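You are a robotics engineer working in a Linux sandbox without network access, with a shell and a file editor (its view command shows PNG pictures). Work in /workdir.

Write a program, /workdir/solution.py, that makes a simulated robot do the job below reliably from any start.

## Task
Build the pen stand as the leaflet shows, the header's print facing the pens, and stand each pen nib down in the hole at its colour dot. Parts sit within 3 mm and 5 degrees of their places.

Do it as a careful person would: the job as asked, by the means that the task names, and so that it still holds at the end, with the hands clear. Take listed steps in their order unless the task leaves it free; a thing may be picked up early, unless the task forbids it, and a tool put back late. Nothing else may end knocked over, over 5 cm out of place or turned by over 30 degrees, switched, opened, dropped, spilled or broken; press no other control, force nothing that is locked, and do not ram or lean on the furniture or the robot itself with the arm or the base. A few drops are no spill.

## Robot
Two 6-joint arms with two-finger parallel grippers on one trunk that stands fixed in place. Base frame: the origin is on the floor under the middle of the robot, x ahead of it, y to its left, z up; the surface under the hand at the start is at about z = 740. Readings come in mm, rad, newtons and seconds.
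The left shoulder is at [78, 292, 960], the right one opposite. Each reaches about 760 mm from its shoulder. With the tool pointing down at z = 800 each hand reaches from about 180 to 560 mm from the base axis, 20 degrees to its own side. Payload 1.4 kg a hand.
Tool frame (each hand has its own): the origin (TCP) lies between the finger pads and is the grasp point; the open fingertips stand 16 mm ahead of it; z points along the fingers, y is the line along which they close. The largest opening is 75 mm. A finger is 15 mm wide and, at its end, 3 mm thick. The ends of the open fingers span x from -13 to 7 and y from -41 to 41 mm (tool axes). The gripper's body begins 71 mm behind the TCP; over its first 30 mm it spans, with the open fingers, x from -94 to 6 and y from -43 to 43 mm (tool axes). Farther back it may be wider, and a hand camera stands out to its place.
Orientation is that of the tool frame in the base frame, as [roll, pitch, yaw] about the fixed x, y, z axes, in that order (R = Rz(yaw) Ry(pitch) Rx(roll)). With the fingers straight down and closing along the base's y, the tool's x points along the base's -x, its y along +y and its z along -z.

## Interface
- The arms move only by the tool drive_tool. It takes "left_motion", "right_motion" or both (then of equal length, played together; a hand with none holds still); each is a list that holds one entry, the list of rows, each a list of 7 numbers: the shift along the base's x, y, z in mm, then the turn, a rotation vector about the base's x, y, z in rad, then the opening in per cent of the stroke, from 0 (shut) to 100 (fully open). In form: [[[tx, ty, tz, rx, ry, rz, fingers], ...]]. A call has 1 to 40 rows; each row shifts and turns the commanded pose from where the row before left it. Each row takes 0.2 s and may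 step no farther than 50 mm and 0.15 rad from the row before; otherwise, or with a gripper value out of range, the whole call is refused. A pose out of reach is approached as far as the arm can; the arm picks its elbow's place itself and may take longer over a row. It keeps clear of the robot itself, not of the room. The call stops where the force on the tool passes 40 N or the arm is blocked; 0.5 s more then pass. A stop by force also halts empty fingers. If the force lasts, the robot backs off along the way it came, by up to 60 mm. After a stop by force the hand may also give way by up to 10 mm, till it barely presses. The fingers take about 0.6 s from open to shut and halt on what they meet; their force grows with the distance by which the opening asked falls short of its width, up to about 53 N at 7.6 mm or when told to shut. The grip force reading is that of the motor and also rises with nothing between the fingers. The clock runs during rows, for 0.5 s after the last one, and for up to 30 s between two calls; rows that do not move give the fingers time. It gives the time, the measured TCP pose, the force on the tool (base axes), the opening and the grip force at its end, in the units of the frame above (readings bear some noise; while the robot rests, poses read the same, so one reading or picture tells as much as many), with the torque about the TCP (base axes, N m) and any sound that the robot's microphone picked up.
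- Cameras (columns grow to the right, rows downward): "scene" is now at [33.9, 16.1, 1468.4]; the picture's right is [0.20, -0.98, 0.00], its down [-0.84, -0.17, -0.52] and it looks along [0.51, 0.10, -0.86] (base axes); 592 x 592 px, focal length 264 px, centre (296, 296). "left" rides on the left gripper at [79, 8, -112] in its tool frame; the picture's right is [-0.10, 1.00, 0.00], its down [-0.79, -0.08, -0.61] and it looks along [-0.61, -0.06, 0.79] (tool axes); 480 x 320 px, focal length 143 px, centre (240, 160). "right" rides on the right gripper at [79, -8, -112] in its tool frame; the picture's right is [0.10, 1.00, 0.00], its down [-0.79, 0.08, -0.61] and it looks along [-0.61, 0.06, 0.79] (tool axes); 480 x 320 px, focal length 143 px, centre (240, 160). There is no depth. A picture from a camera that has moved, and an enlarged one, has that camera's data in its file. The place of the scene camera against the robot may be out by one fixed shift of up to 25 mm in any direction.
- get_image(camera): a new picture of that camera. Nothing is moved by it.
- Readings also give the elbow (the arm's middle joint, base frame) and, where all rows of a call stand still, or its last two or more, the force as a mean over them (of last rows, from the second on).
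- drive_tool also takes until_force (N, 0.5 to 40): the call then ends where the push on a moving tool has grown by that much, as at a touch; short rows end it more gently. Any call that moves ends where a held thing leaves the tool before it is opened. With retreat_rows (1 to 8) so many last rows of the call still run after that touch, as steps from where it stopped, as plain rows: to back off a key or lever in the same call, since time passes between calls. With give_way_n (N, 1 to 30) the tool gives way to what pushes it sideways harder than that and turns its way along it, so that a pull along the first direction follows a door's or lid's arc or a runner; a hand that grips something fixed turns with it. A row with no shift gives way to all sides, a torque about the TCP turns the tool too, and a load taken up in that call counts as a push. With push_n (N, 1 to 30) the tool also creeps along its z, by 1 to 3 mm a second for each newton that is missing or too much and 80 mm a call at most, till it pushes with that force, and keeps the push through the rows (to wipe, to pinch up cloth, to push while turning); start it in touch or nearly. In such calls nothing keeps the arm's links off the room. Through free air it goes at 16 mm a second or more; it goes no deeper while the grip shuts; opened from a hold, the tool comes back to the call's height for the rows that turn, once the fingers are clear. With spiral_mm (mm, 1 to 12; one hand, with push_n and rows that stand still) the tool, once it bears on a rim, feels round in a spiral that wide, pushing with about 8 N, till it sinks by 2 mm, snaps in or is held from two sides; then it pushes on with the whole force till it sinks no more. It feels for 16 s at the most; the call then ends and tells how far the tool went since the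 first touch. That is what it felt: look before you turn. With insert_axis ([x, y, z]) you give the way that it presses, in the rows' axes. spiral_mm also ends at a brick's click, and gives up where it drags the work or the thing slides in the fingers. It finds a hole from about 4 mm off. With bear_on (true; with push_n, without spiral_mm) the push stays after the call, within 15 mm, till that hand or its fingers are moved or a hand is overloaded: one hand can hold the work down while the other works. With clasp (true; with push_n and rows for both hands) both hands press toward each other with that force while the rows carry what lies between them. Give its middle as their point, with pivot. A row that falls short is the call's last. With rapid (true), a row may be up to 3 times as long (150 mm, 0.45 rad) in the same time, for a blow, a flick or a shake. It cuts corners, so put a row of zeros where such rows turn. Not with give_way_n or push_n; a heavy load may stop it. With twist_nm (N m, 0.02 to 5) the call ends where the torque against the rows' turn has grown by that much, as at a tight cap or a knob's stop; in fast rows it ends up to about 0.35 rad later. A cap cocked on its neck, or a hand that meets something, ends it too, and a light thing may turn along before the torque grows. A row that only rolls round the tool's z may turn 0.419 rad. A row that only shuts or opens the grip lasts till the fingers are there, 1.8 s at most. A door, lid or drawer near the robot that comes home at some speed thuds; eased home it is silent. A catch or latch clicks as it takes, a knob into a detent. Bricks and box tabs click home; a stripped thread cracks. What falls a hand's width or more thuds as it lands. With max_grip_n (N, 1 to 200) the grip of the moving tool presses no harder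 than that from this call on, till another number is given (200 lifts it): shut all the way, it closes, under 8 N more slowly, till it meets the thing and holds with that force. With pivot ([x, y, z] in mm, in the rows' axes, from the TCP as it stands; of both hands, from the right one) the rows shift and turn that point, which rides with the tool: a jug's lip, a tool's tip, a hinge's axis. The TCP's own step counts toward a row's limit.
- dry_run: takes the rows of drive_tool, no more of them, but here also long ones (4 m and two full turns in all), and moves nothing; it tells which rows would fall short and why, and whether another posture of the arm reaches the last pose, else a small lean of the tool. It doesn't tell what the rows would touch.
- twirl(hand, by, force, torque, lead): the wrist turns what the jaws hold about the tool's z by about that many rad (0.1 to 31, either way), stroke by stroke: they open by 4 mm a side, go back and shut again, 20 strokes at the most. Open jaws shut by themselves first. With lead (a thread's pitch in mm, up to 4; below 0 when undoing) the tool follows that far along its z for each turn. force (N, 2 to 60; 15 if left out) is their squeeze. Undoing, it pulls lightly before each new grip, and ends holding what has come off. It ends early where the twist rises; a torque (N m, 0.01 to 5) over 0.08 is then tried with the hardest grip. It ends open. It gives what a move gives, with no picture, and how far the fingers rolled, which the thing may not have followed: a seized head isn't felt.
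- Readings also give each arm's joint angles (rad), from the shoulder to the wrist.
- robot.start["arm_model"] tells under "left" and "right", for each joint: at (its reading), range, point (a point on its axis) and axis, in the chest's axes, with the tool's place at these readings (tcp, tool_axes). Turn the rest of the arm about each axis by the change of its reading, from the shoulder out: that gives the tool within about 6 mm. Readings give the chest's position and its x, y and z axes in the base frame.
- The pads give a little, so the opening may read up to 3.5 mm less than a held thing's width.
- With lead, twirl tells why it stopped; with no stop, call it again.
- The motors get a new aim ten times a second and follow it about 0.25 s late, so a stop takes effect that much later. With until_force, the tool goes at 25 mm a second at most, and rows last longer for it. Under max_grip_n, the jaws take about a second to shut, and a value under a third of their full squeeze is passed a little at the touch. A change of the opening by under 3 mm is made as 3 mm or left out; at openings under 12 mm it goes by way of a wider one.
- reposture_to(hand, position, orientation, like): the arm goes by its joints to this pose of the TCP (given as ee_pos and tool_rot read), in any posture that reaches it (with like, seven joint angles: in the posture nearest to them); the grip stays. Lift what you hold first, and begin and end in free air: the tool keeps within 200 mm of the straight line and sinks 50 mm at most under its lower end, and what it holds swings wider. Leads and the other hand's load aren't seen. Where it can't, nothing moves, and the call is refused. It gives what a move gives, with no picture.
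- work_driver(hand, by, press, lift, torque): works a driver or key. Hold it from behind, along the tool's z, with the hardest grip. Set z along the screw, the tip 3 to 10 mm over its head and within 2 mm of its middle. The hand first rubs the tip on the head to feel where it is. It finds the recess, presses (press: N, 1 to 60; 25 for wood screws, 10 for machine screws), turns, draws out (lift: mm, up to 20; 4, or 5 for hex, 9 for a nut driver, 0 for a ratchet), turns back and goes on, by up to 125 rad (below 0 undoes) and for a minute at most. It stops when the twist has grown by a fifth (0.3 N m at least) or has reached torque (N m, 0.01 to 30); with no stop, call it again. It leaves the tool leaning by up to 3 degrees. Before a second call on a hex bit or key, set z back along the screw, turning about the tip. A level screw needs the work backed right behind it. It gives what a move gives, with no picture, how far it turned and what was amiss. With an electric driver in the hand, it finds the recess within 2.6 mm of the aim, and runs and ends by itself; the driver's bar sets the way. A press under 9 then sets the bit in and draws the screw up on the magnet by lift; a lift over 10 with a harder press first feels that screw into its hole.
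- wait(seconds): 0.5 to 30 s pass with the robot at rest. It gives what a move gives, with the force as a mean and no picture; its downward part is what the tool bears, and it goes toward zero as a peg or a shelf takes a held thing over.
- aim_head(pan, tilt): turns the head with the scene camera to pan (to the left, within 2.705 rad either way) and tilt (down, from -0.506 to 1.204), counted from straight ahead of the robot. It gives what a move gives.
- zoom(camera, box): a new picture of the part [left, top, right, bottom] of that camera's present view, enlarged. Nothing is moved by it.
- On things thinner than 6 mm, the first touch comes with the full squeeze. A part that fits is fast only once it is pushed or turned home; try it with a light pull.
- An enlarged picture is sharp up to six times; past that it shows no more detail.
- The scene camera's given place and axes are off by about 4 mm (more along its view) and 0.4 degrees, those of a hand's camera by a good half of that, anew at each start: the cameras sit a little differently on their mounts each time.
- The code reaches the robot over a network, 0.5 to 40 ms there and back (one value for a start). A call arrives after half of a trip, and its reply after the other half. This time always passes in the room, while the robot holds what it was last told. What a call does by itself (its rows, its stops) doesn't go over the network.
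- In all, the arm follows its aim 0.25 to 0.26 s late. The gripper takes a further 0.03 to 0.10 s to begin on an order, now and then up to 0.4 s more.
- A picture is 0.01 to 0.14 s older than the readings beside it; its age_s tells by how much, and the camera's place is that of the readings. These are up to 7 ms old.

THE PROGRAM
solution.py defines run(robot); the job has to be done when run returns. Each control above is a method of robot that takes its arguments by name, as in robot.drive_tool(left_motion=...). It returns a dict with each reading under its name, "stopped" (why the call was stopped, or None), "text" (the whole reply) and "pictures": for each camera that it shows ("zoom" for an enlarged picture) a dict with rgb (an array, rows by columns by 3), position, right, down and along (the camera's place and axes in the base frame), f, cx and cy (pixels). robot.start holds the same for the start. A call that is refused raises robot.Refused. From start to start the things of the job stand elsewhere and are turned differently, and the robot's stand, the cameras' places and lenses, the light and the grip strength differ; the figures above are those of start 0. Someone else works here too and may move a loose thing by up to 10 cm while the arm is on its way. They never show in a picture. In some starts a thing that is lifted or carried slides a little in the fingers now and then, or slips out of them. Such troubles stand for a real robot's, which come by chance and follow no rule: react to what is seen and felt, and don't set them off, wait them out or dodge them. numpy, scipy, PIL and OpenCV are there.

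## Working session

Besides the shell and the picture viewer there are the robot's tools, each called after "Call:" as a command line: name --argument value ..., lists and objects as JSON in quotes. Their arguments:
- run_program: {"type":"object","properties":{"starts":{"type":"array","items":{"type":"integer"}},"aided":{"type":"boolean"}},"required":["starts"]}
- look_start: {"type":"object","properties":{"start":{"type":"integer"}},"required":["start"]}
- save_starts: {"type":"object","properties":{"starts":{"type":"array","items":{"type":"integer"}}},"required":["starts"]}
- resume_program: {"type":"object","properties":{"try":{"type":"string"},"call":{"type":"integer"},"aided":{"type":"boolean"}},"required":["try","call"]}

Start 0 reads:
time: 0.0
left_ee_pos: [279.4, 182.9, 1012.5]
left_tool_rot: [-3.131, 0.003, -3.14]
left_wrist_force: [-0.6, -0.5, -0.3]
left_ft_torque: [0.0, -0.03, -0.01]
left_gripper_width: 74.9
left_finger_force: 0.0
left_joint angles: [0.414, 0.061, 0.0, 1.634, 1.44, 1.562, 0.415]
left_elbow: [93.0, 284.9, 1223.9]
right_ee_pos: [282.9, -432.1, 1008.9]
right_tool_rot: [-3.123, -0.004, 3.14]
right_wrist_force: [-0.4, -0.9, -0.2]
right_ft_torque: [0.01, 0.0, -0.01]
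right_gripper_width: 74.9
right_finger_force: 0.0
right_joint angles: [-0.45, 0.098, 0.0, 1.609, 1.431, 1.59, -0.447]
right_elbow: [100.9, -319.9, 1223.1]
chest position: [-0.1, 0.0, 960.0]
chest axes: [[1.0, 0.0004, 0.0], [-0.0004, 1.0, 0.0], [0.0, 0.0, 1.0]]
head pan, tilt: [0.199, 1.028]
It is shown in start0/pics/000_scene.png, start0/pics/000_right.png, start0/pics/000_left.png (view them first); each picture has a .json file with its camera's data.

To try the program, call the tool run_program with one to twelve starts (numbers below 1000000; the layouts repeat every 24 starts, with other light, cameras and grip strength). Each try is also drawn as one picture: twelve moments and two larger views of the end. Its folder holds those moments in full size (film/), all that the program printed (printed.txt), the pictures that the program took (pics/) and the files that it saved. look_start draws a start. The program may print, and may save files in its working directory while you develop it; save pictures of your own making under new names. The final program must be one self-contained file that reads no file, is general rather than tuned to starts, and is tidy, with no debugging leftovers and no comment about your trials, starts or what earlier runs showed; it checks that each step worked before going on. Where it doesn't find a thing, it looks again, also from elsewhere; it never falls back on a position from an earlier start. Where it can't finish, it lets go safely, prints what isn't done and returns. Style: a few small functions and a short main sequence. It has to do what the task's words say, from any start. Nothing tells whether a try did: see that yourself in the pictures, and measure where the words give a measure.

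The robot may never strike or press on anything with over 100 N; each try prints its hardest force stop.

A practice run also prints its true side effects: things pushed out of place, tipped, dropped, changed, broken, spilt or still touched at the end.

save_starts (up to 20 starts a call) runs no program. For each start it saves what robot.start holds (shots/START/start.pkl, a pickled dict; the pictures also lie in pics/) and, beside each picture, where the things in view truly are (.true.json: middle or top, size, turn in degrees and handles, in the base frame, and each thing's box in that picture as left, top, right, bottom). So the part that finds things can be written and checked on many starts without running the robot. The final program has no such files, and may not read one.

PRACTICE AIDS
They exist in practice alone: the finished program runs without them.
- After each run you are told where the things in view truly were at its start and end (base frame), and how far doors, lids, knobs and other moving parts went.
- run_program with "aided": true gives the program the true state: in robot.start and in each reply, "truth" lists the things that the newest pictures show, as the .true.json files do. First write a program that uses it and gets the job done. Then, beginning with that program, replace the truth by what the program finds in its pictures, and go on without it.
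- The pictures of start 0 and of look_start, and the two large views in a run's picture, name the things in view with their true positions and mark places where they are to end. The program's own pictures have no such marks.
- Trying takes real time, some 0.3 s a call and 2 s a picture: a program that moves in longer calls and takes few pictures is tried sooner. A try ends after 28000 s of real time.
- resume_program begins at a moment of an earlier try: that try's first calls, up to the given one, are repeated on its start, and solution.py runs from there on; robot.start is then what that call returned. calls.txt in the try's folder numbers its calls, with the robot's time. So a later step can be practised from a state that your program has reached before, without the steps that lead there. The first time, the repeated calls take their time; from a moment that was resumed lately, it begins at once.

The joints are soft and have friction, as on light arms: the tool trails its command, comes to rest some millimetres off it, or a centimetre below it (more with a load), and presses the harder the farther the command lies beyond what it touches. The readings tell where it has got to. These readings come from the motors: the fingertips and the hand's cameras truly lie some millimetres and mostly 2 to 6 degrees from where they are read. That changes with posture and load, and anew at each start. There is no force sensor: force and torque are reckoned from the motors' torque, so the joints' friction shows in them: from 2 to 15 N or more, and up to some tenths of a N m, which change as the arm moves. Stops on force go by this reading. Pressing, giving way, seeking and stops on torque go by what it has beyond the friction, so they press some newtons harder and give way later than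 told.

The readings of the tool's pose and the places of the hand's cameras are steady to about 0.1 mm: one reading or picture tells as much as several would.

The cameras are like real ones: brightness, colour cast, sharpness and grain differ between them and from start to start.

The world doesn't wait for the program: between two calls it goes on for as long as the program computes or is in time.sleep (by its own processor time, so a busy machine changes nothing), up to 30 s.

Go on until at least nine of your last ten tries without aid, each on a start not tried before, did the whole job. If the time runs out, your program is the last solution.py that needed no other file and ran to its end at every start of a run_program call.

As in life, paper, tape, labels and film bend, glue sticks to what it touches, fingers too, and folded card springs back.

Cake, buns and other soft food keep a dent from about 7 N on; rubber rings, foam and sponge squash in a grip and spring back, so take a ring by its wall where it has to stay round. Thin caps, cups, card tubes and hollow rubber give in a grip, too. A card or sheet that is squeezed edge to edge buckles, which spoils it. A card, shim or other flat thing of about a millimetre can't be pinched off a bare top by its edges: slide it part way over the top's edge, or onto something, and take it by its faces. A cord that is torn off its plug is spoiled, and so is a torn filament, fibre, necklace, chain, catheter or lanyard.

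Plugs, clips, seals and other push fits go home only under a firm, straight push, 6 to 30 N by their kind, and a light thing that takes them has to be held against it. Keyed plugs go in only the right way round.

```bash
cd /workdir; ls -laR . | head -50; cat start0/pics/*.json; nproc; free -g
```

```text
.:
total 16
drwxr-xr-x  4 agent agent 4096 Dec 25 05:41 .
drwxr-xr-x 22 root  root  4096 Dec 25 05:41 ..
drwxr-xr-x  2 agent agent 4096 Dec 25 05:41 pics
drwxr-xr-x  3 agent agent 4096 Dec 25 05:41 start0

./pics:
total 8
drwxr-xr-x 2 agent agent 4096 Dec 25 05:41 .
drwxr-xr-x 4 agent agent 4096 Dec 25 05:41 ..

./start0:
total 12
drwxr-xr-x 3 agent agent 4096 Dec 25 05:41 .
drwxr-xr-x 4 agent agent 4096 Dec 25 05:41 ..
drwxr-xr-x 2 agent agent 4096 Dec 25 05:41 pics

./start0/pics:
total 888
drwxr-xr-x 2 agent agent   4096 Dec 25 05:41 .
drwxr-xr-x 3 agent agent   4096 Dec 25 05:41 ..
-rw-r--r-- 1 agent agent    197 Jan  1  1970 000_left.json
-rw-r--r-- 1 agent agent 228792 Jan  1  1970 000_left.png
-rw-r--r-- 1 agent agent    195 Jan  1  1970 000_right.json
-rw-r--r-- 1 agent agent 212293 Jan  1  1970 000_right.png
-rw-r--r-- 1 agent agent    194 Jan  1  1970 000_scene.json
-rw-r--r-- 1 agent agent 443169 Jan  1  1970 000_scene.png
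{"position": [199.3, 190.8, 1125.4], "right": [0.0949, 0.9954, -0.0099], "down": [0.7844, -0.0687, 0.6165], "along": [0.613, -0.0663, -0.7873], "f": 142.7, "cx": 240.0, "cy": 160.0, "age_s": 0.098}{"position": [203.1, -438.1, 1121.0], "right": [-0.096, 0.9952, -0.0194], "down": [0.7891, 0.088, 0.608], "along": [0.6067, 0.0431, -0.7938], "f": 142.7, "cx": 240.0, "cy": 160.0, "age_s": 0.121}{"position": [33.9, 16.1, 1468.4], "right": [0.1972, -0.9804, 0.0], "down": [-0.8394, -0.1688, -0.5166], "along": [0.5065, 0.1019, -0.8562], "f": 264.1, "cx": 296.0, "cy": 296.0, "age_s": 0.105}2
               total        used        free      shared  buff/cache   available
Mem:               3           0           3           0           0           3
Swap:              0           0           0
```

View /workdir/start0/pics/000_scene.png

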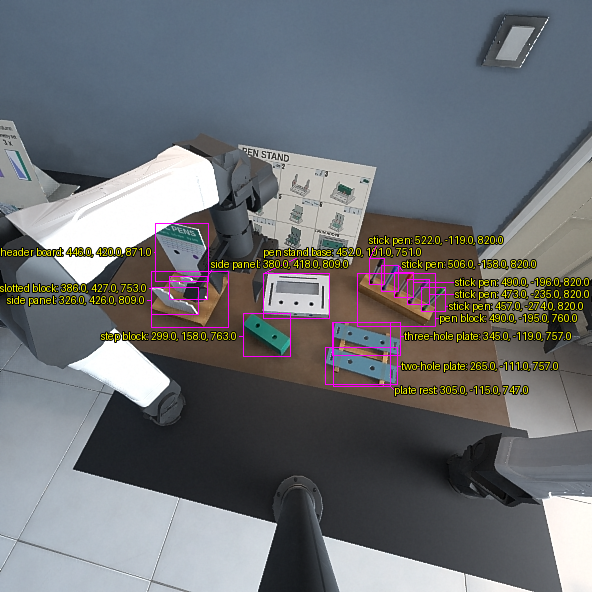

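View /workdir/start0/pics/000_right.png

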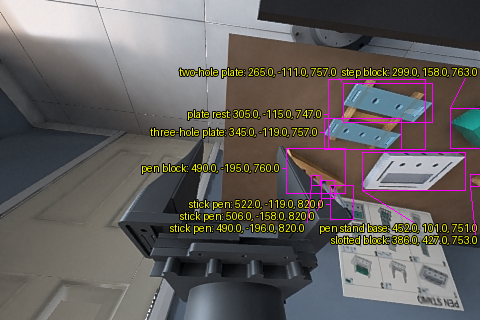

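View /workdir/start0/pics/000_left.png

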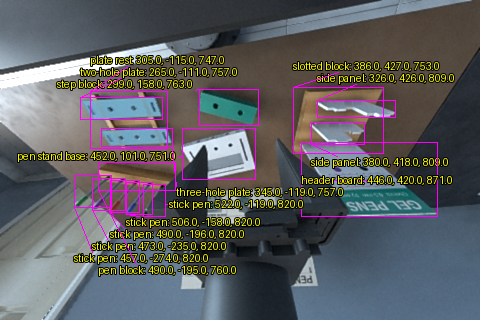

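Call:
save_starts --starts '[0,1,2,3,4,5,6,7,8,9,10,11]'

```text
shots/0: start.pkl, pics/000_scene.true.json, pics/000_right.true.json, pics/000_left.true.json
shots/1: start.pkl, pics/000_scene.true.json, pics/000_right.true.json, pics/000_left.true.json
shots/2: start.pkl, pics/000_scene.true.json, pics/000_right.true.json, pics/000_left.true.json
shots/3: start.pkl, pics/000_scene.true.json, pics/000_right.true.json, pics/000_left.true.json
shots/4: start.pkl, pics/000_scene.true.json, pics/000_right.true.json, pics/000_left.true.json
shots/5: start.pkl, pics/000_scene.true.json, pics/000_right.true.json, pics/000_left.true.json
shots/6: start.pkl, pics/000_scene.true.json, pics/000_right.true.json, pics/000_left.true.json
shots/7: start.pkl, pics/000_scene.true.json, pics/000_right.true.json, pics/000_left.true.json
shots/8: start.pkl, pics/000_scene.true.json, pics/000_right.true.json, pics/000_left.true.json
shots/9: start.pkl, pics/000_scene.true.json, pics/000_right.true.json, pics/000_left.true.json
shots/10: start.pkl, pics/000_scene.true.json, pics/000_right.true.json, pics/000_left.true.json
shots/11: start.pkl, pics/000_scene.true.json, pics/000_right.true.json, pics/000_left.true.json
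```

Call:
look_start --start 1

```text
time: 0.0
left_ee_pos: [265.2, 71.5, 1012.8]
left_tool_rot: [3.14, 0.009, 3.142]
left_wrist_force: [0.2, 0.4, 0.1]
left_ft_torque: [0.0, 0.0, -0.01]
left_gripper_width: 75.0
left_finger_force: 0.0
left_joint angles: [0.745, 0.26, 0.0, 1.4, 1.477, 1.578, 0.745]
left_elbow: [124.1, 240.0, 1215.1]
right_ee_pos: [286.6, -174.1, 1012.4]
right_tool_rot: [-3.136, 0.005, -3.14]
right_wrist_force: [0.3, -0.7, -0.3]
right_ft_torque: [0.0, 0.02, 0.01]
right_gripper_width: 75.0
right_finger_force: 0.1
right_joint angles: [0.438, 0.103, 0.0, 1.588, 1.449, 1.578, 0.438]
right_elbow: [102.9, -279.9, 1222.9]
chest position: [-0.1, 0.1, 959.9]
chest axes: [[1.0, 0.0004, 0.0], [-0.0004, 1.0, 0.0], [0.0, 0.0, 1.0]]
head pan, tilt: [0.005, 1.04]
pictures: runs/002_start1/pics/000_scene.png, runs/002_start1/pics/000_right.png, runs/002_start1/pics/000_left.png
```

```bash
cd /workdir; cat shots/0/pics/000_scene.true.json; python3 -c "
import pickle
d=pickle.load(open('shots/0/start.pkl','rb'))
for k,v in d.items():
    if k=='pictures':
        for c,p in v.items(): print(c,{a:(b if a!='rgb' else b.shape) for a,b in p.items()})
    else: print(k,':',v)
"; python3 -V; python3 -c "import cv2,scipy,numpy;print(cv2.__version__,scipy.__version__,numpy.__version__)"; pip list 2>/dev/null
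```

```text
{"time_s": 0.0, "things": [{"name": "pen stand base", "centre": [452.0, 101.0, 751.0], "size": [196.0, 140.0, 22.0], "yaw": -83.0, "tilt": 0, "foot_top_z": [740.0, 762.0], "box": [263, 273, 329, 318]}, {"name": "side panel", "centre": [326.0, 426.0, 809.0], "size": [5.0, 106.0, 117.0], "yaw": -6.0, "tilt": 0, "foot_top_z": [751.0, 868.0], "box": [151, 287, 198, 314]}, {"name": "side panel", "centre": [380.0, 418.0, 809.0], "size": [5.0, 106.0, 117.0], "yaw": 174.0, "tilt": 0, "foot_top_z": [751.0, 868.0], "box": [169, 276, 207, 299]}, {"name": "header board", "centre": [446.0, 420.0, 871.0], "size": [150.0, 3.0, 240.0], "yaw": -96.0, "tilt": 3, "foot_top_z": [751.0, 991.0], "box": [155, 223, 208, 281]}, {"name": "step block", "centre": [299.0, 158.0, 763.0], "size": [132.0, 42.0, 46.0], "yaw": -114.0, "tilt": 0, "foot_top_z": [740.0, 786.0], "box": [243, 313, 290, 356]}, {"name": "three-hole plate", "centre": [345.0, -119.0, 757.0], "size": [184.0, 46.0, 6.0], "yaw": -96.0, "tilt": 0, "foot_top_z": [754.0, 760.0], "box": [332, 322, 400, 355]}, {"name": "two-hole plate", "centre": [265.0, -111.0, 757.0], "size": [184.0, 46.0, 6.0], "yaw": -96.0, "tilt": 0, "foot_top_z": [754.0, 760.0], "box": [325, 347, 397, 384]}, {"name": "stick pen", "centre": [522.0, -119.0, 820.0], "size": [11.0, 11.0, 148.0], "yaw": -113.0, "tilt": 1, "foot_top_z": [746.0, 894.0], "box": [369, 258, 384, 284]}, {"name": "stick pen", "centre": [506.0, -158.0, 820.0], "size": [11.0, 11.0, 148.0], "yaw": -113.0, "tilt": 1, "foot_top_z": [746.0, 894.0], "box": [381, 265, 398, 291]}, {"name": "stick pen", "centre": [490.0, -196.0, 820.0], "size": [11.0, 11.0, 148.0], "yaw": -113.0, "tilt": 1, "foot_top_z": [746.0, 894.0], "box": [394, 272, 413, 297]}, {"name": "stick pen", "centre": [473.0, -235.0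, 820.0], "size": [11.0, 11.0, 148.0], "yaw": -113.0, "tilt": 1, "foot_top_z": [746.0, 894.0], "box": [407, 279, 429, 304]}, {"name": "stick pen", "centre": [457.0, -274.0, 820.0], "size": [11.0, 11.0, 148.0], "yaw": -113.0, "tilt": 1, "foot_top_z": [746.0, 894.0], "box": [421, 287, 445, 311]}, {"name": "slotted block", "centre": [386.0, 427.0, 753.0], "size": [170.0, 170.0, 26.0], "yaw": -96.0, "tilt": 0, "foot_top_z": [740.0, 766.0], "box": [151, 271, 228, 327]}, {"name": "plate rest", "centre": [305.0, -115.0, 747.0], "size": [132.0, 150.0, 14.0], "yaw": -96.0, "tilt": 0, "foot_top_z": [740.0, 754.0], "box": [333, 322, 390, 386]}, {"name": "pen block", "centre": [490.0, -195.0, 760.0], "size": [220.0, 50.0, 40.0], "yaw": -113.0, "tilt": 0, "foot_top_z": [740.0, 780.0], "box": [357, 273, 435, 326]}]}stopped : None
text : time: 0.0
left_ee_pos: [279.4, 182.9, 1012.5]
left_tool_rot: [-3.131, 0.003, -3.14]
left_wrist_force: [-0.6, -0.5, -0.3]
left_ft_torque: [0.0, -0.03, -0.01]
left_gripper_width: 74.9
left_finger_force: 0.0
left_joint angles: [0.414, 0.061, 0.0, 1.634, 1.44, 1.562, 0.415]
left_elbow: [93.0, 284.9, 1223.9]
right_ee_pos: [282.9, -432.1, 1008.9]
right_tool_rot: [-3.123, -0.004, 3.14]
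right_wrist_force: [-0.4, -0.9, -0.2]
right_ft_torque: [0.01, 0.0, -0.01]
right_gripper_width: 74.9
right_finger_force: 0.0
right_joint angles: [-0.45, 0.098, 0.0, 1.609, 1.431, 1.59, -0.447]
right_elbow: [100.9, -319.9, 1223.1]
chest position: [-0.1, 0.0, 960.0]
chest axes: [[1.0, 0.0004, 0.0], [-0.0004, 1.0, 0.0], [0.0, 0.0, 1.0]]
head pan, tilt: [0.199, 1.028]
time : 0.0
left_ee_pos : [279.4, 182.9, 1012.5]
left_tool_rot : [-3.131, 0.003, -3.14]
left_wrist_force : [-0.6, -0.5, -0.3]
left_ft_torque : [0.0, -0.03, -0.01]
left_gripper_width : 74.9
left_finger_force : 0.0
left_joint angles : [0.414, 0.061, 0.0, 1.634, 1.44, 1.562, 0.415]
left_elbow : [93.0, 284.9, 1223.9]
right_ee_pos : [282.9, -432.1, 1008.9]
right_tool_rot : [-3.123, -0.004, 3.14]
right_wrist_force : [-0.4, -0.9, -0.2]
right_ft_torque : [0.01, 0.0, -0.01]
right_gripper_width : 74.9
right_finger_force : 0.0
right_joint angles : [-0.45, 0.098, 0.0, 1.609, 1.431, 1.59, -0.447]
right_elbow : [100.9, -319.9, 1223.1]
chest position : [-0.1, 0.0, 960.0]
chest axes : [[1.0, 0.0004, 0.0], [-0.0004, 1.0, 0.0], [0.0, 0.0, 1.0]]
head pan, tilt : [0.199, 1.028]
scene {'position': array([  33.9,   16.1, 1468.4]), 'right': array([ 0.1972, -0.9804,  0.    ]), 'down': array([-0.8394, -0.1688, -0.5166]), 'along': array([ 0.5065,  0.1019, -0.8562]), 'f': 264.1, 'cx': 296.0, 'cy': 296.0, 'age_s': 0.105, 'rgb': (592, 592, 3)}
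right {'position': array([ 203.1, -438.1, 1121. ]), 'right': array([-0.096 ,  0.9952, -0.0194]), 'down': array([0.7891, 0.088 , 0.608 ]), 'along': array([ 0.6067,  0.0431, -0.7938]), 'f': 142.7, 'cx': 240.0, 'cy': 160.0, 'age_s': 0.121, 'rgb': (320, 480, 3)}
left {'position': array([ 199.3,  190.8, 1125.4]), 'right': array([ 0.0949,  0.9954, -0.0099]), 'down': array([ 0.7844, -0.0687,  0.6165]), 'along': array([ 0.613 , -0.0663, -0.7873]), 'f': 142.7, 'cx': 240.0, 'cy': 160.0, 'age_s': 0.098, 'rgb': (320, 480, 3)}
arm_model : {'left': {'at': [0.41399, 0.06144, 0.0, 1.6331, 1.43972, 1.56277, 0.41486], 'range': [[-2.58309, 3.01942], [-1.53589, 2.05949], [0.0, 0.0], [0.03491, 3.05433], [-1.53589, 1.53589], [0.03491, 3.10669], [-2.05949, 2.05949]], 'point': [[60.0, 300.0, -40.9], [78.3, 291.9, 0.0], [78.3, 291.9, 0.0], [93.1, 285.4, 263.5], [322.5, 184.7, 292.8], [359.2, 168.6, 219.1], [323.1, 184.1, 183.5]], 'axis': [[0.0, 0.0, -1.0], [0.4022, 0.9156, 0.0], [0.0, 0.0, 0.0], [0.4022, 0.9156, 0.0], [0.4022, 0.9156, 0.0], [0.9155, -0.4022, 0.0074], [-0.0036, 0.0103, 0.9999]], 'slides': [False, False, False, False, False, False, False], 'tcp': [279.6, 182.7, 52.4], 'tool_axes': [[-1.0, -0.001, -0.0036], [-0.001, 0.9999, -0.0103], [0.0036, -0.0103, -0.9999]]}, 'right': {'at': [-0.45012, 0.09739, 0.0, 1.60884, 1.43065, 1.59034, -0.44768], 'range': [[-2.58309, 3.01942], [-1.53589, 2.05949], [0.0, 0.0], [0.03491, 3.05433], [-1.53589, 1.53589], [0.03491, 3.10669], [-2.05949, 2.05949]], 'point': [[60.0, -300.0, -40.9], [78.0, -308.7, 0.0], [78.0, -308.7, 0.0], [101.1, -319.9, 262.7], [327.0, -429.0, 289.1], [362.9, -446.4, 215.3], [327.2, -429.9, 179.8]], 'axis': [[0.0, 0.0, 1.0], [0.4351, 0.9004, 0.0], [0.0, 0.0, 0.0], [0.4351, 0.9004, 0.0], [0.4351, 0.9004, 0.0], [-0.9004, 0.4351,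 -0.0047], [-0.0043, -0.0196, -0.9998]], 'slides': [False, False, False, False, False, False, False], 'tcp': [282.6, -432.3, 49.0], 'tool_axes': [[-1.0, 0.0026, 0.0042], [0.0025, 0.9998, -0.0196], [-0.0043, -0.0196, -0.9998]]}}
Python 3.13.15
4.12.0 1.16.1 2.3.5
```

Call:
save_starts --starts '[12,13,14,15,16,17,18,19,20,21,22,23]'

```text
shots/12: start.pkl, pics/000_scene.true.json, pics/000_right.true.json, pics/000_left.true.json
shots/13: start.pkl, pics/000_scene.true.json, pics/000_right.true.json, pics/000_left.true.json
shots/14: start.pkl, pics/000_scene.true.json, pics/000_right.true.json, pics/000_left.true.json
shots/15: start.pkl, pics/000_scene.true.json, pics/000_right.true.json, pics/000_left.true.json
shots/16: start.pkl, pics/000_scene.true.json, pics/000_right.true.json, pics/000_left.true.json
shots/17: start.pkl, pics/000_scene.true.json, pics/000_right.true.json, pics/000_left.true.json
shots/18: start.pkl, pics/000_scene.true.json, pics/000_right.true.json, pics/000_left.true.json
shots/19: start.pkl, pics/000_scene.true.json, pics/000_right.true.json, pics/000_left.true.json
shots/20: start.pkl, pics/000_scene.true.json, pics/000_right.true.json, pics/000_left.true.json
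shots/21: start.pkl, pics/000_scene.true.json, pics/000_right.true.json, pics/000_left.true.json
shots/22: start.pkl, pics/000_scene.true.json, pics/000_right.true.json, pics/000_left.true.json
shots/23: start.pkl, pics/000_scene.true.json, pics/000_right.true.json, pics/000_left.true.json
```

View /workdir/runs/002_start1/pics/000_scene.png

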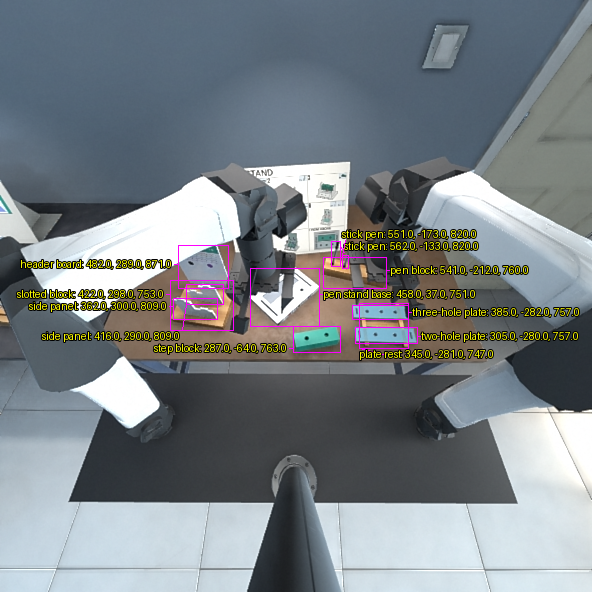

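```bash
cd /workdir; cat > tab.py <<'E'
import json,pickle
for s in range(24):
    T={}
    for c in ('scene','left','right'):
        for t in json.load(open(f'shots/{s}/pics/000_{c}.true.json'))['things']:
            T[(t['name'],tuple(t['centre']))]=t
    d=pickle.load(open(f'shots/{s}/start.pkl','rb'))
    print('==',s,d['left_ee_pos'],d['right_ee_pos'],d['head pan, tilt'],d['scene']['position'],d['scene']['f'],d['left']['f'])
    for k in sorted(T):
        t=T[k]
        print('   ',t['name'],t['centre'],t['size'],t['yaw'],t['tilt'],t['foot_top_z'])
E
python3 tab.py > tab.txt; head -64 tab.txt; grep == tab.txt; for n in "stand base" "slotted" "step block" "plate rest" "pen block" "header"; do grep "$n" tab.txt; done
cat > solution.py <<'E'
import numpy as np
def run(robot):
    s=robot.start
    l=np.array(s['left_ee_pos']); r=np.array(s['right_ee_pos'])
    dl=(np.array([200,560,1050])-l)/12; dr=(np.array([200,-560,1050])-r)/12
    o=robot.drive_tool(left_motion=[[[*dl,0,0,0,100]]*12],right_motion=[[[*dr,0,0,0,100]]*12])
    print(o['text']); print(o.keys())
    o=robot.get_image(camera='scene'); print(o['text'])
    for b in ([235,140,385,290],[235,140,315,220],[300,150,380,230],[235,200,315,280],[300,200,380,280],[140,220,240,320],[250,260,350,360],[320,300,420,400],[350,240,450,340]):
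        o=robot.zoom(camera='scene',box=b); print(o['text'],o.keys())
E
```

```text
Traceback (most recent call last):
  File "/workdir/tab.py", line 8, in <module>
    print('==',s,d['left_ee_pos'],d['right_ee_pos'],d['head pan, tilt'],d['scene']['position'],d['scene']['f'],d['left']['f'])
                                                                        ~^^^^^^^^^
KeyError: 'scene'
```

Call:
run_program --starts '[0]' --aided true

```text
start 0: the program ran to its end; ended at 3 s after 11 calls; force stops 0; side effects: none; picture: runs/004_start0/film.png
truly, at the start (base frame, mm): pen stand base middle [452.0, 101.0, 751.0], turned -83.0 degrees; side panel middle [326.0, 426.0, 809.0], turned -6.0 degrees; side panel middle [380.0, 418.0, 809.0], turned 174.0 degrees; header board middle [446.0, 420.0, 871.0], turned -96.0 degrees; step block middle [299.0, 158.0, 763.0], turned -114.0 degrees; three-hole plate middle [345.0, -119.0, 757.0], turned -96.0 degrees; two-hole plate middle [265.0, -111.0, 757.0], turned -96.0 degrees; stick pen middle [522.0, -119.0, 820.0], turned -113.0 degrees; stick pen middle [506.0, -158.0, 820.0], turned -113.0 degrees; stick pen middle [490.0, -196.0, 820.0], turned -113.0 degrees; stick pen middle [473.0, -235.0, 820.0], turned -113.0 degrees; stick pen middle [457.0, -274.0, 820.0], turned -113.0 degrees; slotted block middle [386.0, 427.0, 753.0], turned -96.0 degrees; plate rest middle [305.0, -115.0, 747.0], turned -96.0 degrees; pen block middle [490.0, -195.0, 760.0], turned -113.0 degrees
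truly, at the end (base frame, mm): pen stand base middle [452.0, 101.0, 751.0], turned -83.0 degrees; side panel middle [326.0, 426.0, 809.0], turned -6.0 degrees; side panel middle [380.0, 418.0, 809.0], turned 174.0 degrees; header board middle [446.0, 420.0, 871.0], turned -96.0 degrees; step block middle [299.0, 158.0, 763.0], turned -114.0 degrees; three-hole plate middle [345.0, -119.0, 757.0], turned -96.0 degrees; two-hole plate middle [265.0, -111.0, 757.0], turned -96.0 degrees; stick pen middle [522.0, -119.0, 820.0], turned -113.0 degrees; stick pen middle [506.0, -158.0, 820.0], turned -113.0 degrees; stick pen middle [490.0, -196.0, 820.0], turned -113.0 degrees; stick pen middle [473.0, -235.0, 820.0], turned -113.0 degrees; stick pen middle [457.0, -274.0, 820.0], turned -113.0 degrees; slotted block middle [386.0, 427.0, 753.0], turned -96.0 degrees
hort by 11.0 mm and 0.0 rad)
right_ee_pos: [227.5, -518.2, 1035.7]
right_tool_rot: [-3.112, -0.005, 3.138]
right_wrist_force: [0.0, 1.1, -1.1]
right_ft_torque: [-0.02, 0.02, -0.01]
right_gripper_width: 74.9
right_finger_force: 0.1
right_joint angles: [-0.789, 0.127, 0.0, 1.468, 1.529, 1.595, -0.785]
right_elbow: [98.0, -338.1, 1222.0]
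left joints allow a turn about the tool's z of: [0.524, -1.745]
right joints allow a turn about the tool's z of: [0.175, -1.222]
chest position: [-0.1, 0.0, 960.0]
chest axes: [[1.0, 0.0, 0.0], [0.0, 1.0, 0.0], [0.0, 0.0, 1.0]]
head pan, tilt: [0.199, 1.028]
dict_keys(['stopped', 'text', 'time', 'left_ee_pos', 'left_tool_rot', 'left_wrist_force', 'left_ft_torque', 'left_gripper_width', 'left_finger_force', 'left_joint angles', 'left_elbow', 'left hand out of reach, approached as far as the arm can', 'right_ee_pos', 'right_tool_rot', 'right_wrist_force', 'right_ft_torque', 'right_gripper_width', 'right_finger_force', 'right_joint angles', 'right_elbow', "left joints allow a turn about the tool's z of", "right joints allow a turn about the tool's z of", 'chest position', 'chest axes', 'head pan, tilt', 'truth', 'pictures'])
taken
3.95 times; it has an f, cx and cy of its own dict_keys(['stopped', 'text', '3.95 times; it has an f, cx and cy of its own', 'truth', 'pictures'])
7.40 times; it has an f, cx and cy of its own dict_keys(['stopped', 'text', '7.40 times; it has an f, cx and cy of its own', 'truth', 'pictures'])
7.40 times; it has an f, cx and cy of its own dict_keys(['stopped', 'text', '7.40 times; it has an f, cx and cy of its own', 'truth', 'pictures'])
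7.40 times; it has an f, cx and cy of its own dict_keys(['stopped', 'text', '7.40 times; it has an f, cx and cy of its own', 'truth', 'pictures'])
7.40 times; it has an f, cx and cy of its own dict_keys(['stopped', 'text', '7.40 times; it has an f, cx and cy of its own', 'truth', 'pictures'])
5.92 times; it has an f, cx and cy of its own dict_keys(['stopped', 'text', '5.92 times; it has an f, cx and cy of its own', 'truth', 'pictures'])
5.92 times; it has an f, cx and cy of its own dict_keys(['stopped', 'text', '5.92 times; it has an f, cx and cy of its own', 'truth', 'pictures'])
5.92 times; it has an f, cx and cy of its own dict_keys(['stopped', 'text', '5.92 times; it has an f, cx and cy of its own', 'truth', 'pictures'])
5.92 times; it has an f, cx and cy of its own dict_keys(['stopped', 'text', '5.92 times; it has an f, cx and cy of its own', 'truth', 'pictures'])
```

```bash
cd /workdir; sed -i "s/d\['scene'\]/d['pictures']['scene']/g; s/d\['left'\]/d['pictures']['left']/g" tab.py; python3 tab.py > tab.txt;  grep == tab.txt; for n in "stand base" "slotted" "step block" "plate rest" "pen block" "header"; do grep "$n" tab.txt; done; ls runs/004_start0 runs/004_start0/*/; cat runs/004_start0/printed.txt | head -40; cat runs/004_start0/calls.txt
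```

```text
== 0 [279.4, 182.9, 1012.5] [282.9, -432.1, 1008.9] [0.199, 1.028] [  33.9   16.1 1468.4] 264.1 142.7
== 1 [265.2, 71.5, 1012.8] [286.6, -174.1, 1012.4] [0.005, 1.04] [3.4400e+01 4.0000e-01 1.4673e+03] 238.4 142.7
== 2 [262.1, 81.2, 1014.0] [250.1, -478.8, 1010.5] [0.11, 1.066] [  31.6    8.6 1465.4] 253.1 142.7
== 3 [256.4, 93.5, 1012.7] [293.3, -159.9, 1012.6] [0.054, 1.058] [  32.7    4.2 1466. ] 275.4 142.7
== 4 [264.9, 68.0, 1012.8] [302.6, -142.5, 1012.4] [0.051, 0.991] [  38.5    4.4 1471.5] 236.6 142.7
== 5 [264.4, 60.9, 1016.7] [326.8, -223.3, 1012.3] [-0.08, 1.031] [  34.8   -6.5 1468.1] 288.6 142.7
== 6 [312.4, 279.8, 1012.3] [301.1, -399.5, 1011.0] [0.269, 1.084] [  27.7   20.3 1464. ] 304.5 142.7
== 7 [256.5, 94.1, 1011.8] [247.9, -481.6, 1010.3] [-0.04, 1.018] [  36.3   -3.3 1469.3] 262.3 142.7
== 8 [262.0, 457.2, 1010.9] [297.1, -151.7, 1012.7] [0.089, 1.058] [  32.5    7.  1466. ] 303.8 142.7
== 9 [255.8, 100.1, 1012.4] [261.1, -463.4, 1010.6] [0.127, 1.059] [  32.    10.  1465.9] 262.6 142.7
== 10 [268.8, 55.2, 1013.0] [231.4, -501.0, 1011.9] [-0.007, 1.103] [ 2.8600e+01 -5.0000e-01  1.4625e+03] 229.4 142.7
== 11 [285.8, 171.9, 1012.6] [272.6, -448.2, 1010.3] [0.188, 1.134] [  24.6   13.5 1460.3] 283.3 142.7
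== 12 [269.4, 46.3, 1013.0] [214.7, -511.7, 1011.3] [-0.087, 1.065] [  31.9   -6.8 1465.5] 249.5 142.7
== 13 [262.3, 73.5, 1012.9] [230.8, -496.4, 1012.4] [0.002, 1.084] [3.050e+01 1.000e-01 1.464e+03] 232.6 142.7
== 14 [272.4, 46.2, 1014.3] [324.0, -225.4, 1012.6] [-0.045, 1.094] [  29.5   -3.4 1463.3] 245.3 142.7
== 15 [279.1, 186.4, 1012.3] [278.3, -433.9, 1010.1] [0.258, 1.073] [  28.9   19.8 1464.8] 239.2 142.7
== 16 [306.3, 301.5, 1011.8] [308.4, -246.6, 1012.5] [-0.07, 0.969] [  40.2   -6.  1473.4] 239.7 142.7
== 17 [306.6, 298.3, 1012.6] [192.0, -525.9, 1011.8] [-0.276, 1.166] [  20.2  -18.7 1458. ] 224.2 142.7
== 18 [295.1, 154.3, 1012.7] [266.6, -461.6, 1011.3] [-0.079, 0.939] [  42.6   -7.  1476. ] 239.9 142.7
== 19 [266.3, 63.3, 1012.3] [299.6, -154.4, 1013.9] [-0.002, 1.012] [ 3.6900e+01 -2.0000e-01  1.4697e+03] 281.1 142.7
== 20 [289.1, 168.8, 1012.7] [272.0, -452.2, 1012.5] [0.178, 0.993] [  37.    14.9 1471.2] 273.0 142.7
== 21 [257.7, 90.8, 1012.5] [307.7, -127.9, 1012.5] [0.045, 1.035] [  34.8    3.6 1467.8] 232.2 142.7
== 22 [306.4, 140.4, 1013.3] [268.7, -456.8, 1009.9] [0.117, 1.086] [  29.9    9.  1463.8] 259.3 142.7
== 23 [260.7, 85.3, 1012.5] [305.9, -137.5, 1012.3] [0.07, 0.991] [  38.4    6.  1471.5] 231.5 142.7
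    pen stand base [452.0, 101.0, 751.0] [196.0, 140.0, 22.0] -83.0 0 [740.0, 762.0]
    pen stand base [458.0, 37.0, 751.0] [196.0, 140.0, 22.0] -44.0 0 [740.0, 762.0]
    pen stand base [412.0, -5.0, 751.0] [196.0, 140.0, 22.0] -180.0 0 [740.0, 762.0]
    pen stand base [496.0, 68.0, 751.0] [196.0, 140.0, 22.0] 180.0 0 [740.0, 762.0]
    pen stand base [504.0, -13.0, 751.0] [196.0, 140.0, 22.0] 77.0 0 [740.0, 762.0]
    pen stand base [487.0, -47.0, 751.0] [196.0, 140.0, 22.0] -70.0 0 [740.0, 762.0]
    pen stand base [290.0, 200.0, 751.0] [196.0, 140.0, 22.0] 1.0 0 [740.0, 762.0]
    pen stand base [462.0, 41.0, 751.0] [196.0, 140.0, 22.0] 82.0 0 [740.0, 762.0]
    pen stand base [508.0, 53.0, 751.0] [196.0, 140.0, 22.0] 70.0 0 [740.0, 762.0]
    pen stand base [506.0, 41.0, 751.0] [196.0, 140.0, 22.0] -116.0 0 [740.0, 762.0]
    pen stand base [418.0, -4.0, 751.0] [196.0, 140.0, 22.0] -158.0 0 [740.0, 762.0]
    pen stand base [366.0, 75.0, 751.0] [196.0, 140.0, 22.0] -21.0 0 [740.0, 762.0]
    pen stand base [501.0, -52.0, 751.0] [196.0, 140.0, 22.0] -115.0 0 [740.0, 762.0]
    pen stand base [451.0, -35.0, 751.0] [196.0, 140.0, 22.0] -169.0 0 [740.0, 762.0]
    pen stand base [422.0, -42.0, 751.0] [196.0, 140.0, 22.0] 159.0 0 [740.0, 762.0]
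    pen stand base [468.0, 96.0, 751.0] [196.0, 140.0, 22.0] -25.0 0 [740.0, 762.0]
    pen stand base [453.0, -60.0, 751.0] [196.0, 140.0, 22.0] -103.0 0 [740.0, 762.0]
    pen stand base [441.0, -82.0, 751.0] [196.0, 140.0, 22.0] 164.0 0 [740.0, 762.0]
    pen stand base [476.0, 100.0, 751.0] [196.0, 140.0, 22.0] -179.0 0 [740.0, 762.0]
    pen stand base [461.0, 9.0, 751.0] [196.0, 140.0, 22.0] 97.0 0 [740.0, 762.0]
    pen stand base [440.0, 89.0, 751.0] [196.0, 140.0, 22.0] 175.0 0 [740.0, 762.0]
    pen stand base [493.0, 47.0, 751.0] [196.0, 140.0, 22.0] -169.0 0 [740.0, 762.0]
    pen stand base [431.0, 92.0, 751.0] [196.0, 140.0, 22.0] -79.0 0 [740.0, 762.0]
    pen stand base [489.0, 49.0, 751.0] [196.0, 140.0, 22.0] -78.0 0 [740.0, 762.0]
    slotted block [386.0, 427.0, 753.0] [170.0, 170.0, 26.0] -96.0 0 [740.0, 766.0]
    slotted block [422.0, 298.0, 753.0] [170.0, 170.0, 26.0] -99.0 0 [740.0, 766.0]
    slotted block [362.0, 331.0, 753.0] [170.0, 170.0, 26.0] -93.0 0 [740.0, 766.0]
    slotted block [360.0, 285.0, 753.0] [170.0, 170.0, 26.0] -81.0 0 [740.0, 766.0]
    slotted block [461.0, 308.0, 753.0] [170.0, 170.0, 26.0] -70.0 0 [740.0, 766.0]
    slotted block [471.0, 218.0, 753.0] [170.0, 170.0, 26.0] -57.0 0 [740.0, 766.0]
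    slotted block [327.0, 423.0, 753.0] [170.0, 170.0, 26.0] -85.0 0 [740.0, 766.0]
    slotted block [514.0, 277.0, 753.0] [170.0, 170.0, 26.0] -82.0 0 [740.0, 766.0]
    slotted block [482.0, 314.0, 753.0] [170.0, 170.0, 26.0] -102.0 0 [740.0, 766.0]
    slotted block [460.0, 362.0, 753.0] [170.0, 170.0, 26.0] -80.0 0 [740.0, 766.0]
    slotted block [348.0, 274.0, 753.0] [170.0, 170.0, 26.0] -106.0 0 [740.0, 766.0]
    slotted block [338.0, 366.0, 753.0] [170.0, 170.0, 26.0] -89.0 0 [740.0, 766.0]
    slotted block [403.0, 196.0, 753.0] [170.0, 170.0, 26.0] -63.0 0 [740.0, 766.0]
    slotted block [462.0, 231.0, 753.0] [170.0, 170.0, 26.0] -67.0 0 [740.0, 766.0]
    slotted block [379.0, 265.0, 753.0] [170.0, 170.0, 26.0] -101.0 0 [740.0, 766.0]
    slotted block [378.0, 392.0, 753.0] [170.0, 170.0, 26.0] -98.0 0 [740.0, 766.0]
    slotted block [411.0, 227.0, 753.0] [170.0, 170.0, 26.0] -77.0 0 [740.0, 766.0]
    slotted block [332.0, 157.0, 753.0] [170.0, 170.0, 26.0] -104.0 0 [740.0, 766.0]
    slotted block [510.0, 337.0, 753.0] [170.0, 170.0, 26.0] -81.0 0 [740.0, 766.0]
    slotted block [512.0, 321.0, 753.0] [170.0, 170.0, 26.0] -86.0 0 [740.0, 766.0]
    slotted block [335.0, 366.0, 753.0] [170.0, 170.0, 26.0] -64.0 0 [740.0, 766.0]
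    slotted block [393.0, 259.0, 753.0] [170.0, 170.0, 26.0] -110.0 0 [740.0, 766.0]
    slotted block [411.0, 353.0, 753.0] [170.0, 170.0, 26.0] -83.0 0 [740.0, 766.0]
    slotted block [489.0, 327.0, 753.0] [170.0, 170.0, 26.0] -83.0 0 [740.0, 766.0]
    step block [299.0, 158.0, 763.0] [132.0, 42.0, 46.0] -114.0 0 [740.0, 786.0]
    step block [287.0, -64.0, 763.0] [132.0, 42.0, 46.0] 101.0 0 [740.0, 786.0]
    step block [344.0, 173.0, 763.0] [132.0, 42.0, 46.0] -3.0 0 [740.0, 786.0]
    step block [335.0, -100.0, 763.0] [132.0, 42.0, 46.0] -179.0 0 [740.0, 786.0]
    step block [334.0, 91.0, 763.0] [132.0, 42.0, 46.0] 94.0 0 [740.0, 786.0]
    step block [303.0, -5.0, 763.0] [132.0, 42.0, 46.0] 140.0 0 [740.0, 786.0]
    step block [376.0, 44.0, 763.0] [132.0, 42.0, 46.0] 70.0 0 [740.0, 786.0]
    step block [304.0, -26.0, 763.0] [132.0, 42.0, 46.0] -73.0 0 [740.0, 786.0]
    step block [301.0, 231.0, 763.0] [132.0, 42.0, 46.0] 69.0 0 [740.0, 786.0]
    step block [315.0, 142.0, 763.0] [132.0, 42.0, 46.0] -12.0 0 [740.0, 786.0]
    step block [239.0, -42.0, 763.0] [132.0, 42.0, 46.0] 113.0 0 [740.0, 786.0]
    step block [530.0, 47.0, 763.0] [132.0, 42.0, 46.0] -94.0 0 [740.0, 786.0]
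    step block [300.0, -44.0, 763.0] [132.0, 42.0, 46.0] 156.0 0 [740.0, 786.0]
    step block [275.0, -34.0, 763.0] [132.0, 42.0, 46.0] 111.0 0 [740.0, 786.0]
    step block [245.0, 71.0, 763.0] [132.0, 42.0, 46.0] 70.0 0 [740.0, 786.0]
    step block [288.0, 52.0, 763.0] [132.0, 42.0, 46.0] 85.0 0 [740.0, 786.0]
    step block [268.0, -125.0, 763.0] [132.0, 42.0, 46.0] 31.0 0 [740.0, 786.0]
    step block [222.0, -152.0, 763.0] [132.0, 42.0, 46.0] -86.0 0 [740.0, 786.0]
    step block [374.0, -72.0, 763.0] [132.0, 42.0, 46.0] 131.0 0 [740.0, 786.0]
    step block [302.0, 56.0, 763.0] [132.0, 42.0, 46.0] -53.0 0 [740.0, 786.0]
    step block [245.0, 65.0, 763.0] [132.0, 42.0, 46.0] -108.0 0 [740.0, 786.0]
    step block [317.0, 8.0, 763.0] [132.0, 42.0, 46.0] 95.0 0 [740.0, 786.0]
    step block [255.0, 71.0, 763.0] [132.0, 42.0, 46.0] -30.0 0 [740.0, 786.0]
    step block [319.0, 50.0, 763.0] [132.0, 42.0, 46.0] -110.0 0 [740.0, 786.0]
    plate rest [305.0, -115.0, 747.0] [132.0, 150.0, 14.0] -96.0 0 [740.0, 754.0]
    plate rest [345.0, -281.0, 747.0] [132.0, 150.0, 14.0] -91.0 0 [740.0, 754.0]
    plate rest [351.0, -234.0, 747.0] [132.0, 150.0, 14.0] -108.0 0 [740.0, 754.0]
    plate rest [353.0, -264.0, 747.0] [132.0, 150.0, 14.0] -79.0 0 [740.0, 754.0]
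    plate rest [360.0, -234.0, 747.0] [132.0, 150.0, 14.0] -88.0 0 [740.0, 754.0]
    plate rest [357.0, -361.0, 747.0] [132.0, 150.0, 14.0] -87.0 0 [740.0, 754.0]
    plate rest [316.0, -141.0, 747.0] [132.0, 150.0, 14.0] -88.0 0 [740.0, 754.0]
    plate rest [376.0, -300.0, 747.0] [132.0, 150.0, 14.0] -76.0 0 [740.0, 754.0]
    plate rest [367.0, -229.0, 747.0] [132.0, 150.0, 14.0] -117.0 0 [740.0, 754.0]
    plate rest [359.0, -245.0, 747.0] [132.0, 150.0, 14.0] -97.0 0 [740.0, 754.0]
    plate rest [315.0, -284.0, 747.0] [132.0, 150.0, 14.0] -99.0 0 [740.0, 754.0]
    plate rest [301.0, -181.0, 747.0] [132.0, 150.0, 14.0] -95.0 0 [740.0, 754.0]
    plate rest [358.0, -333.0, 747.0] [132.0, 150.0, 14.0] -87.0 0 [740.0, 754.0]
    plate rest [332.0, -253.0, 747.0] [132.0, 150.0, 14.0] -99.0 0 [740.0, 754.0]
    plate rest [293.0, -338.0, 747.0] [132.0, 150.0, 14.0] -96.0 0 [740.0, 754.0]
    plate rest [364.0, -127.0, 747.0] [132.0, 150.0, 14.0] -87.0 0 [740.0, 754.0]
    plate rest [299.0, -323.0, 747.0] [132.0, 150.0, 14.0] -84.0 0 [740.0, 754.0]
    plate rest [279.0, -388.0, 747.0] [132.0, 150.0, 14.0] -96.0 0 [740.0, 754.0]
    plate rest [394.0, -285.0, 747.0] [132.0, 150.0, 14.0] -101.0 0 [740.0, 754.0]
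    plate rest [345.0, -273.0, 747.0] [132.0, 150.0, 14.0] -106.0 0 [740.0, 754.0]
    plate rest [281.0, -216.0, 747.0] [132.0, 150.0, 14.0] -99.0 0 [740.0, 754.0]
    plate rest [428.0, -213.0, 747.0] [132.0, 150.0, 14.0] -82.0 0 [740.0, 754.0]
    plate rest [327.0, -250.0, 747.0] [132.0, 150.0, 14.0] -101.0 0 [740.0, 754.0]
    plate rest [341.0, -200.0, 747.0] [132.0, 150.0, 14.0] -93.0 0 [740.0, 754.0]
    pen block [490.0, -195.0, 760.0] [220.0, 50.0, 40.0] -113.0 0 [740.0, 780.0]
    pen block [541.0, -212.0, 760.0] [220.0, 50.0, 40.0] -105.0 0 [740.0, 780.0]
    pen block [500.0, -243.0, 760.0] [220.0, 50.0, 40.0] -92.0 0 [740.0, 780.0]
    pen block [534.0, -284.0, 760.0] [220.0, 50.0, 40.0] -103.0 0 [740.0, 780.0]
    pen block [487.0, -286.0, 760.0] [220.0, 50.0, 40.0] -92.0 0 [740.0, 780.0]
    pen block [549.0, -388.0, 760.0] [220.0, 50.0, 40.0] -104.0 0 [740.0, 780.0]
    pen block [477.0, -168.0, 760.0] [220.0, 50.0, 40.0] -89.0 0 [740.0, 780.0]
    pen block [522.0, -256.0, 760.0] [220.0, 50.0, 40.0] -94.0 0 [740.0, 780.0]
    pen block [562.0, -231.0, 760.0] [220.0, 50.0, 40.0] -103.0 0 [740.0, 780.0]
    pen block [507.0, -220.0, 760.0] [220.0, 50.0, 40.0] -100.0 0 [740.0, 780.0]
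    pen block [480.0, -347.0, 760.0] [220.0, 50.0, 40.0] -74.0 0 [740.0, 780.0]
    pen block [485.0, -201.0, 760.0] [220.0, 50.0, 40.0] -78.0 0 [740.0, 780.0]
    pen block [495.0, -387.0, 760.0] [220.0, 50.0, 40.0] -87.0 0 [740.0, 780.0]
    pen block [538.0, -339.0, 760.0] [220.0, 50.0, 40.0] -69.0 0 [740.0, 780.0]
    pen block [461.0, -344.0, 760.0] [220.0, 50.0, 40.0] -76.0 0 [740.0, 780.0]
    pen block [511.0, -151.0, 760.0] [220.0, 50.0, 40.0] -102.0 0 [740.0, 780.0]
    pen block [453.0, -393.0, 760.0] [220.0, 50.0, 40.0] -95.0 0 [740.0, 780.0]
    pen block [483.0, -356.0, 760.0] [220.0, 50.0, 40.0] -115.0 0 [740.0, 780.0]
    pen block [545.0, -223.0, 760.0] [220.0, 50.0, 40.0] -88.0 0 [740.0, 780.0]
    pen block [499.0, -265.0, 760.0] [220.0, 50.0, 40.0] -98.0 0 [740.0, 780.0]
    pen block [470.0, -252.0, 760.0] [220.0, 50.0, 40.0] -105.0 0 [740.0, 780.0]
    pen block [560.0, -191.0, 760.0] [220.0, 50.0, 40.0] -91.0 0 [740.0, 780.0]
    pen block [487.0, -213.0, 760.0] [220.0, 50.0, 40.0] -78.0 0 [740.0, 780.0]
    pen block [532.0, -245.0, 760.0] [220.0, 50.0, 40.0] -107.0 0 [740.0, 780.0]
    header board [446.0, 420.0, 871.0] [150.0, 3.0, 240.0] -96.0 3 [751.0, 991.0]
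    header board [482.0, 289.0, 871.0] [150.0, 3.0, 240.0] -99.0 3 [751.0, 991.0]
    header board [423.0, 327.0, 871.0] [150.0, 3.0, 240.0] -93.0 3 [751.0, 991.0]
    header board [419.0, 294.0, 871.0] [150.0, 3.0, 240.0] -81.0 3 [751.0, 991.0]
    header board [518.0, 329.0, 871.0] [150.0, 3.0, 240.0] -70.0 3 [751.0, 991.0]
    header board [522.0, 251.0, 871.0] [150.0, 3.0, 240.0] -57.0 3 [751.0, 991.0]
    header board [387.0, 427.0, 871.0] [150.0, 3.0, 240.0] -85.0 3 [751.0, 991.0]
    header board [574.0, 285.0, 871.0] [150.0, 3.0, 240.0] -82.0 3 [751.0, 991.0]
    header board [541.0, 301.0, 871.0] [150.0, 3.0, 240.0] -102.0 3 [751.0, 991.0]
    header board [520.0, 372.0, 871.0] [150.0, 3.0, 240.0] -80.0 3 [751.0, 991.0]
    header board [406.0, 257.0, 871.0] [150.0, 3.0, 240.0] -106.0 3 [751.0, 991.0]
    header board [399.0, 367.0, 871.0] [150.0, 3.0, 240.0] -89.0 3 [751.0, 991.0]
    header board [456.0, 224.0, 871.0] [150.0, 3.0, 240.0] -63.0 3 [751.0, 991.0]
    header board [518.0, 254.0, 871.0] [150.0, 3.0, 240.0] -67.0 3 [751.0, 991.0]
    header board [438.0, 253.0, 871.0] [150.0, 3.0, 240.0] -101.0 3 [751.0, 991.0]
    header board [438.0, 384.0, 871.0] [150.0, 3.0, 240.0] -98.0 3 [751.0, 991.0]
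    header board [469.0, 241.0, 871.0] [150.0, 3.0, 240.0] -77.0 3 [751.0, 991.0]
    header board [390.0, 142.0, 871.0] [150.0, 3.0, 240.0] -104.0 3 [751.0, 991.0]
    header board [570.0, 346.0, 871.0] [150.0, 3.0, 240.0] -81.0 3 [751.0, 991.0]
    header board [572.0, 326.0, 871.0] [150.0, 3.0, 240.0] -86.0 3 [751.0, 991.0]
    header board [390.0, 392.0, 871.0] [150.0, 3.0, 240.0] -64.0 3 [751.0, 991.0]
    header board [450.0, 239.0, 871.0] [150.0, 3.0, 240.0] -110.0 3 [751.0, 991.0]
    header board [471.0, 360.0, 871.0] [150.0, 3.0, 240.0] -83.0 3 [751.0, 991.0]
    header board [549.0, 335.0, 871.0] [150.0, 3.0, 240.0] -83.0 3 [751.0, 991.0]
runs/004_start0:
calls.txt
film
film.png
pics
printed.txt
solution.py

runs/004_start0/film/:
00_0s.png
01_0s.png
02_0s.png
03_2s.png
04_2s.png
05_2s.png
06_2s.png
07_2s.png
08_2s.png
09_3s.png
10_3s.png
11_3s.png

runs/004_start0/pics/:
000_left.json
000_left.png
000_right.json
000_right.png
000_scene.json
000_scene.png
002_scene.json
002_scene.png
003_zoom.json
003_zoom.png
004_zoom.json
004_zoom.png
005_zoom.json
005_zoom.png
006_zoom.json
006_zoom.png
007_zoom.json
007_zoom.png
008_zoom.json
008_zoom.png
009_zoom.json
009_zoom.png
010_zoom.json
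010_zoom.png
011_zoom.json
011_zoom.png
time: 2.1
left_ee_pos: [228.1, 425.5, 1033.7]
left_tool_rot: [3.135, -0.002, -3.14]
left_wrist_force: [-0.7, -0.4, -1.0]
left_ft_torque: [0.03, 0.0, 0.04]
left_gripper_width: 74.9
left_finger_force: 0.1
left_joint angles: [-0.531, -0.08, 0.0, 1.689, 1.531, 1.578, -0.529]
left_elbow: [59.2, 299.1, 1222.9]
left hand out of reach, approached as far as the arm can: row 8 (row 8: joint 4 at its end (1 is at the shoulder); short by 11.0 mm and 0.0 rad)
right_ee_pos: [227.5, -518.2, 1035.7]
right_tool_rot: [-3.112, -0.005, 3.138]
right_wrist_force: [0.0, 1.1, -1.1]
right_ft_torque: [-0.02, 0.02, -0.01]
right_gripper_width: 74.9
right_finger_force: 0.1
right_joint angles: [-0.789, 0.127, 0.0, 1.468, 1.529, 1.595, -0.785]
right_elbow: [98.0, -338.1, 1222.0]
left joints allow a turn about the tool's z of: [0.524, -1.745]
right joints allow a turn about the tool's z of: [0.175, -1.222]
chest position: [-0.1, 0.0, 960.0]
chest axes: [[1.0, 0.0, 0.0], [0.0, 1.0, 0.0], [0.0, 0.0, 1.0]]
head pan, tilt: [0.199, 1.028]
dict_keys(['stopped', 'text', 'time', 'left_ee_pos', 'left_tool_rot', 'left_wrist_force', 'left_ft_torque', 'left_gripper_width', 'left_finger_force', 'left_joint angles', 'left_elbow', 'left hand out of reach, approached as far as the arm can', 'right_ee_pos', 'right_tool_rot', 'right_wrist_force', 'right_ft_torque', 'right_gripper_width', 'right_finger_force', 'right_joint angles', 'right_elbow', "left joints allow a turn about the tool's z of", "right joints allow a turn about the tool's z of", 'chest position', 'chest axes', 'head pan, tilt', 'truth', 'pictures'])
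taken
3.95 times; it has an f, cx and cy of its own dict_keys(['stopped', 'text', '3.95 times; it has an f, cx and cy of its own', 'truth', 'pictures'])
7.40 times; it has an f, cx and cy of its own dict_keys(['stopped', 'text', '7.40 times; it has an f, cx and cy of its own', 'truth', 'pictures'])
7.40 times; it has an f, cx and cy of its own dict_keys(['stopped', 'text', '7.40 times; it has an f, cx and cy of its own', 'truth', 'pictures'])
7.40 times; it has an f, cx and cy of its own dict_keys(['stopped', 'text', '7.40 times; it has an f, cx and cy of its own', 'truth', 'pictures'])
7.40 times; it has an f, cx and cy of its own dict_keys(['stopped', 'text', '7.40 times; it has an f, cx and cy of its own', 'truth', 'pictures'])
5.92 times; it has an f, cx and cy of its own dict_keys(['stopped', 'text', '5.92 times; it has an f, cx and cy of its own', 'truth', 'pictures'])
5.92 times; it has an f, cx and cy of its own dict_keys(['stopped', 'text', '5.92 times; it has an f, cx and cy of its own', 'truth', 'pictures'])
5.92 times; it has an f, cx and cy of its own dict_keys(['stopped', 'text', '5.92 times; it has an f, cx and cy of its own', 'truth', 'pictures'])
5.92 times; it has an f, cx and cy of its own dict_keys(['stopped', 'text', '5.92 times; it has an f, cx and cy of its own', 'truth', 'pictures'])
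1 2.1 s drive_tool
2 2.2 s get_image
3 2.2 s zoom
4 2.2 s zoom
5 2.3 s zoom
6 2.4 s zoom
7 2.4 s zoom
8 2.4 s zoom
9 2.5 s zoom
10 2.5 s zoom
11 2.6 s zoom
```

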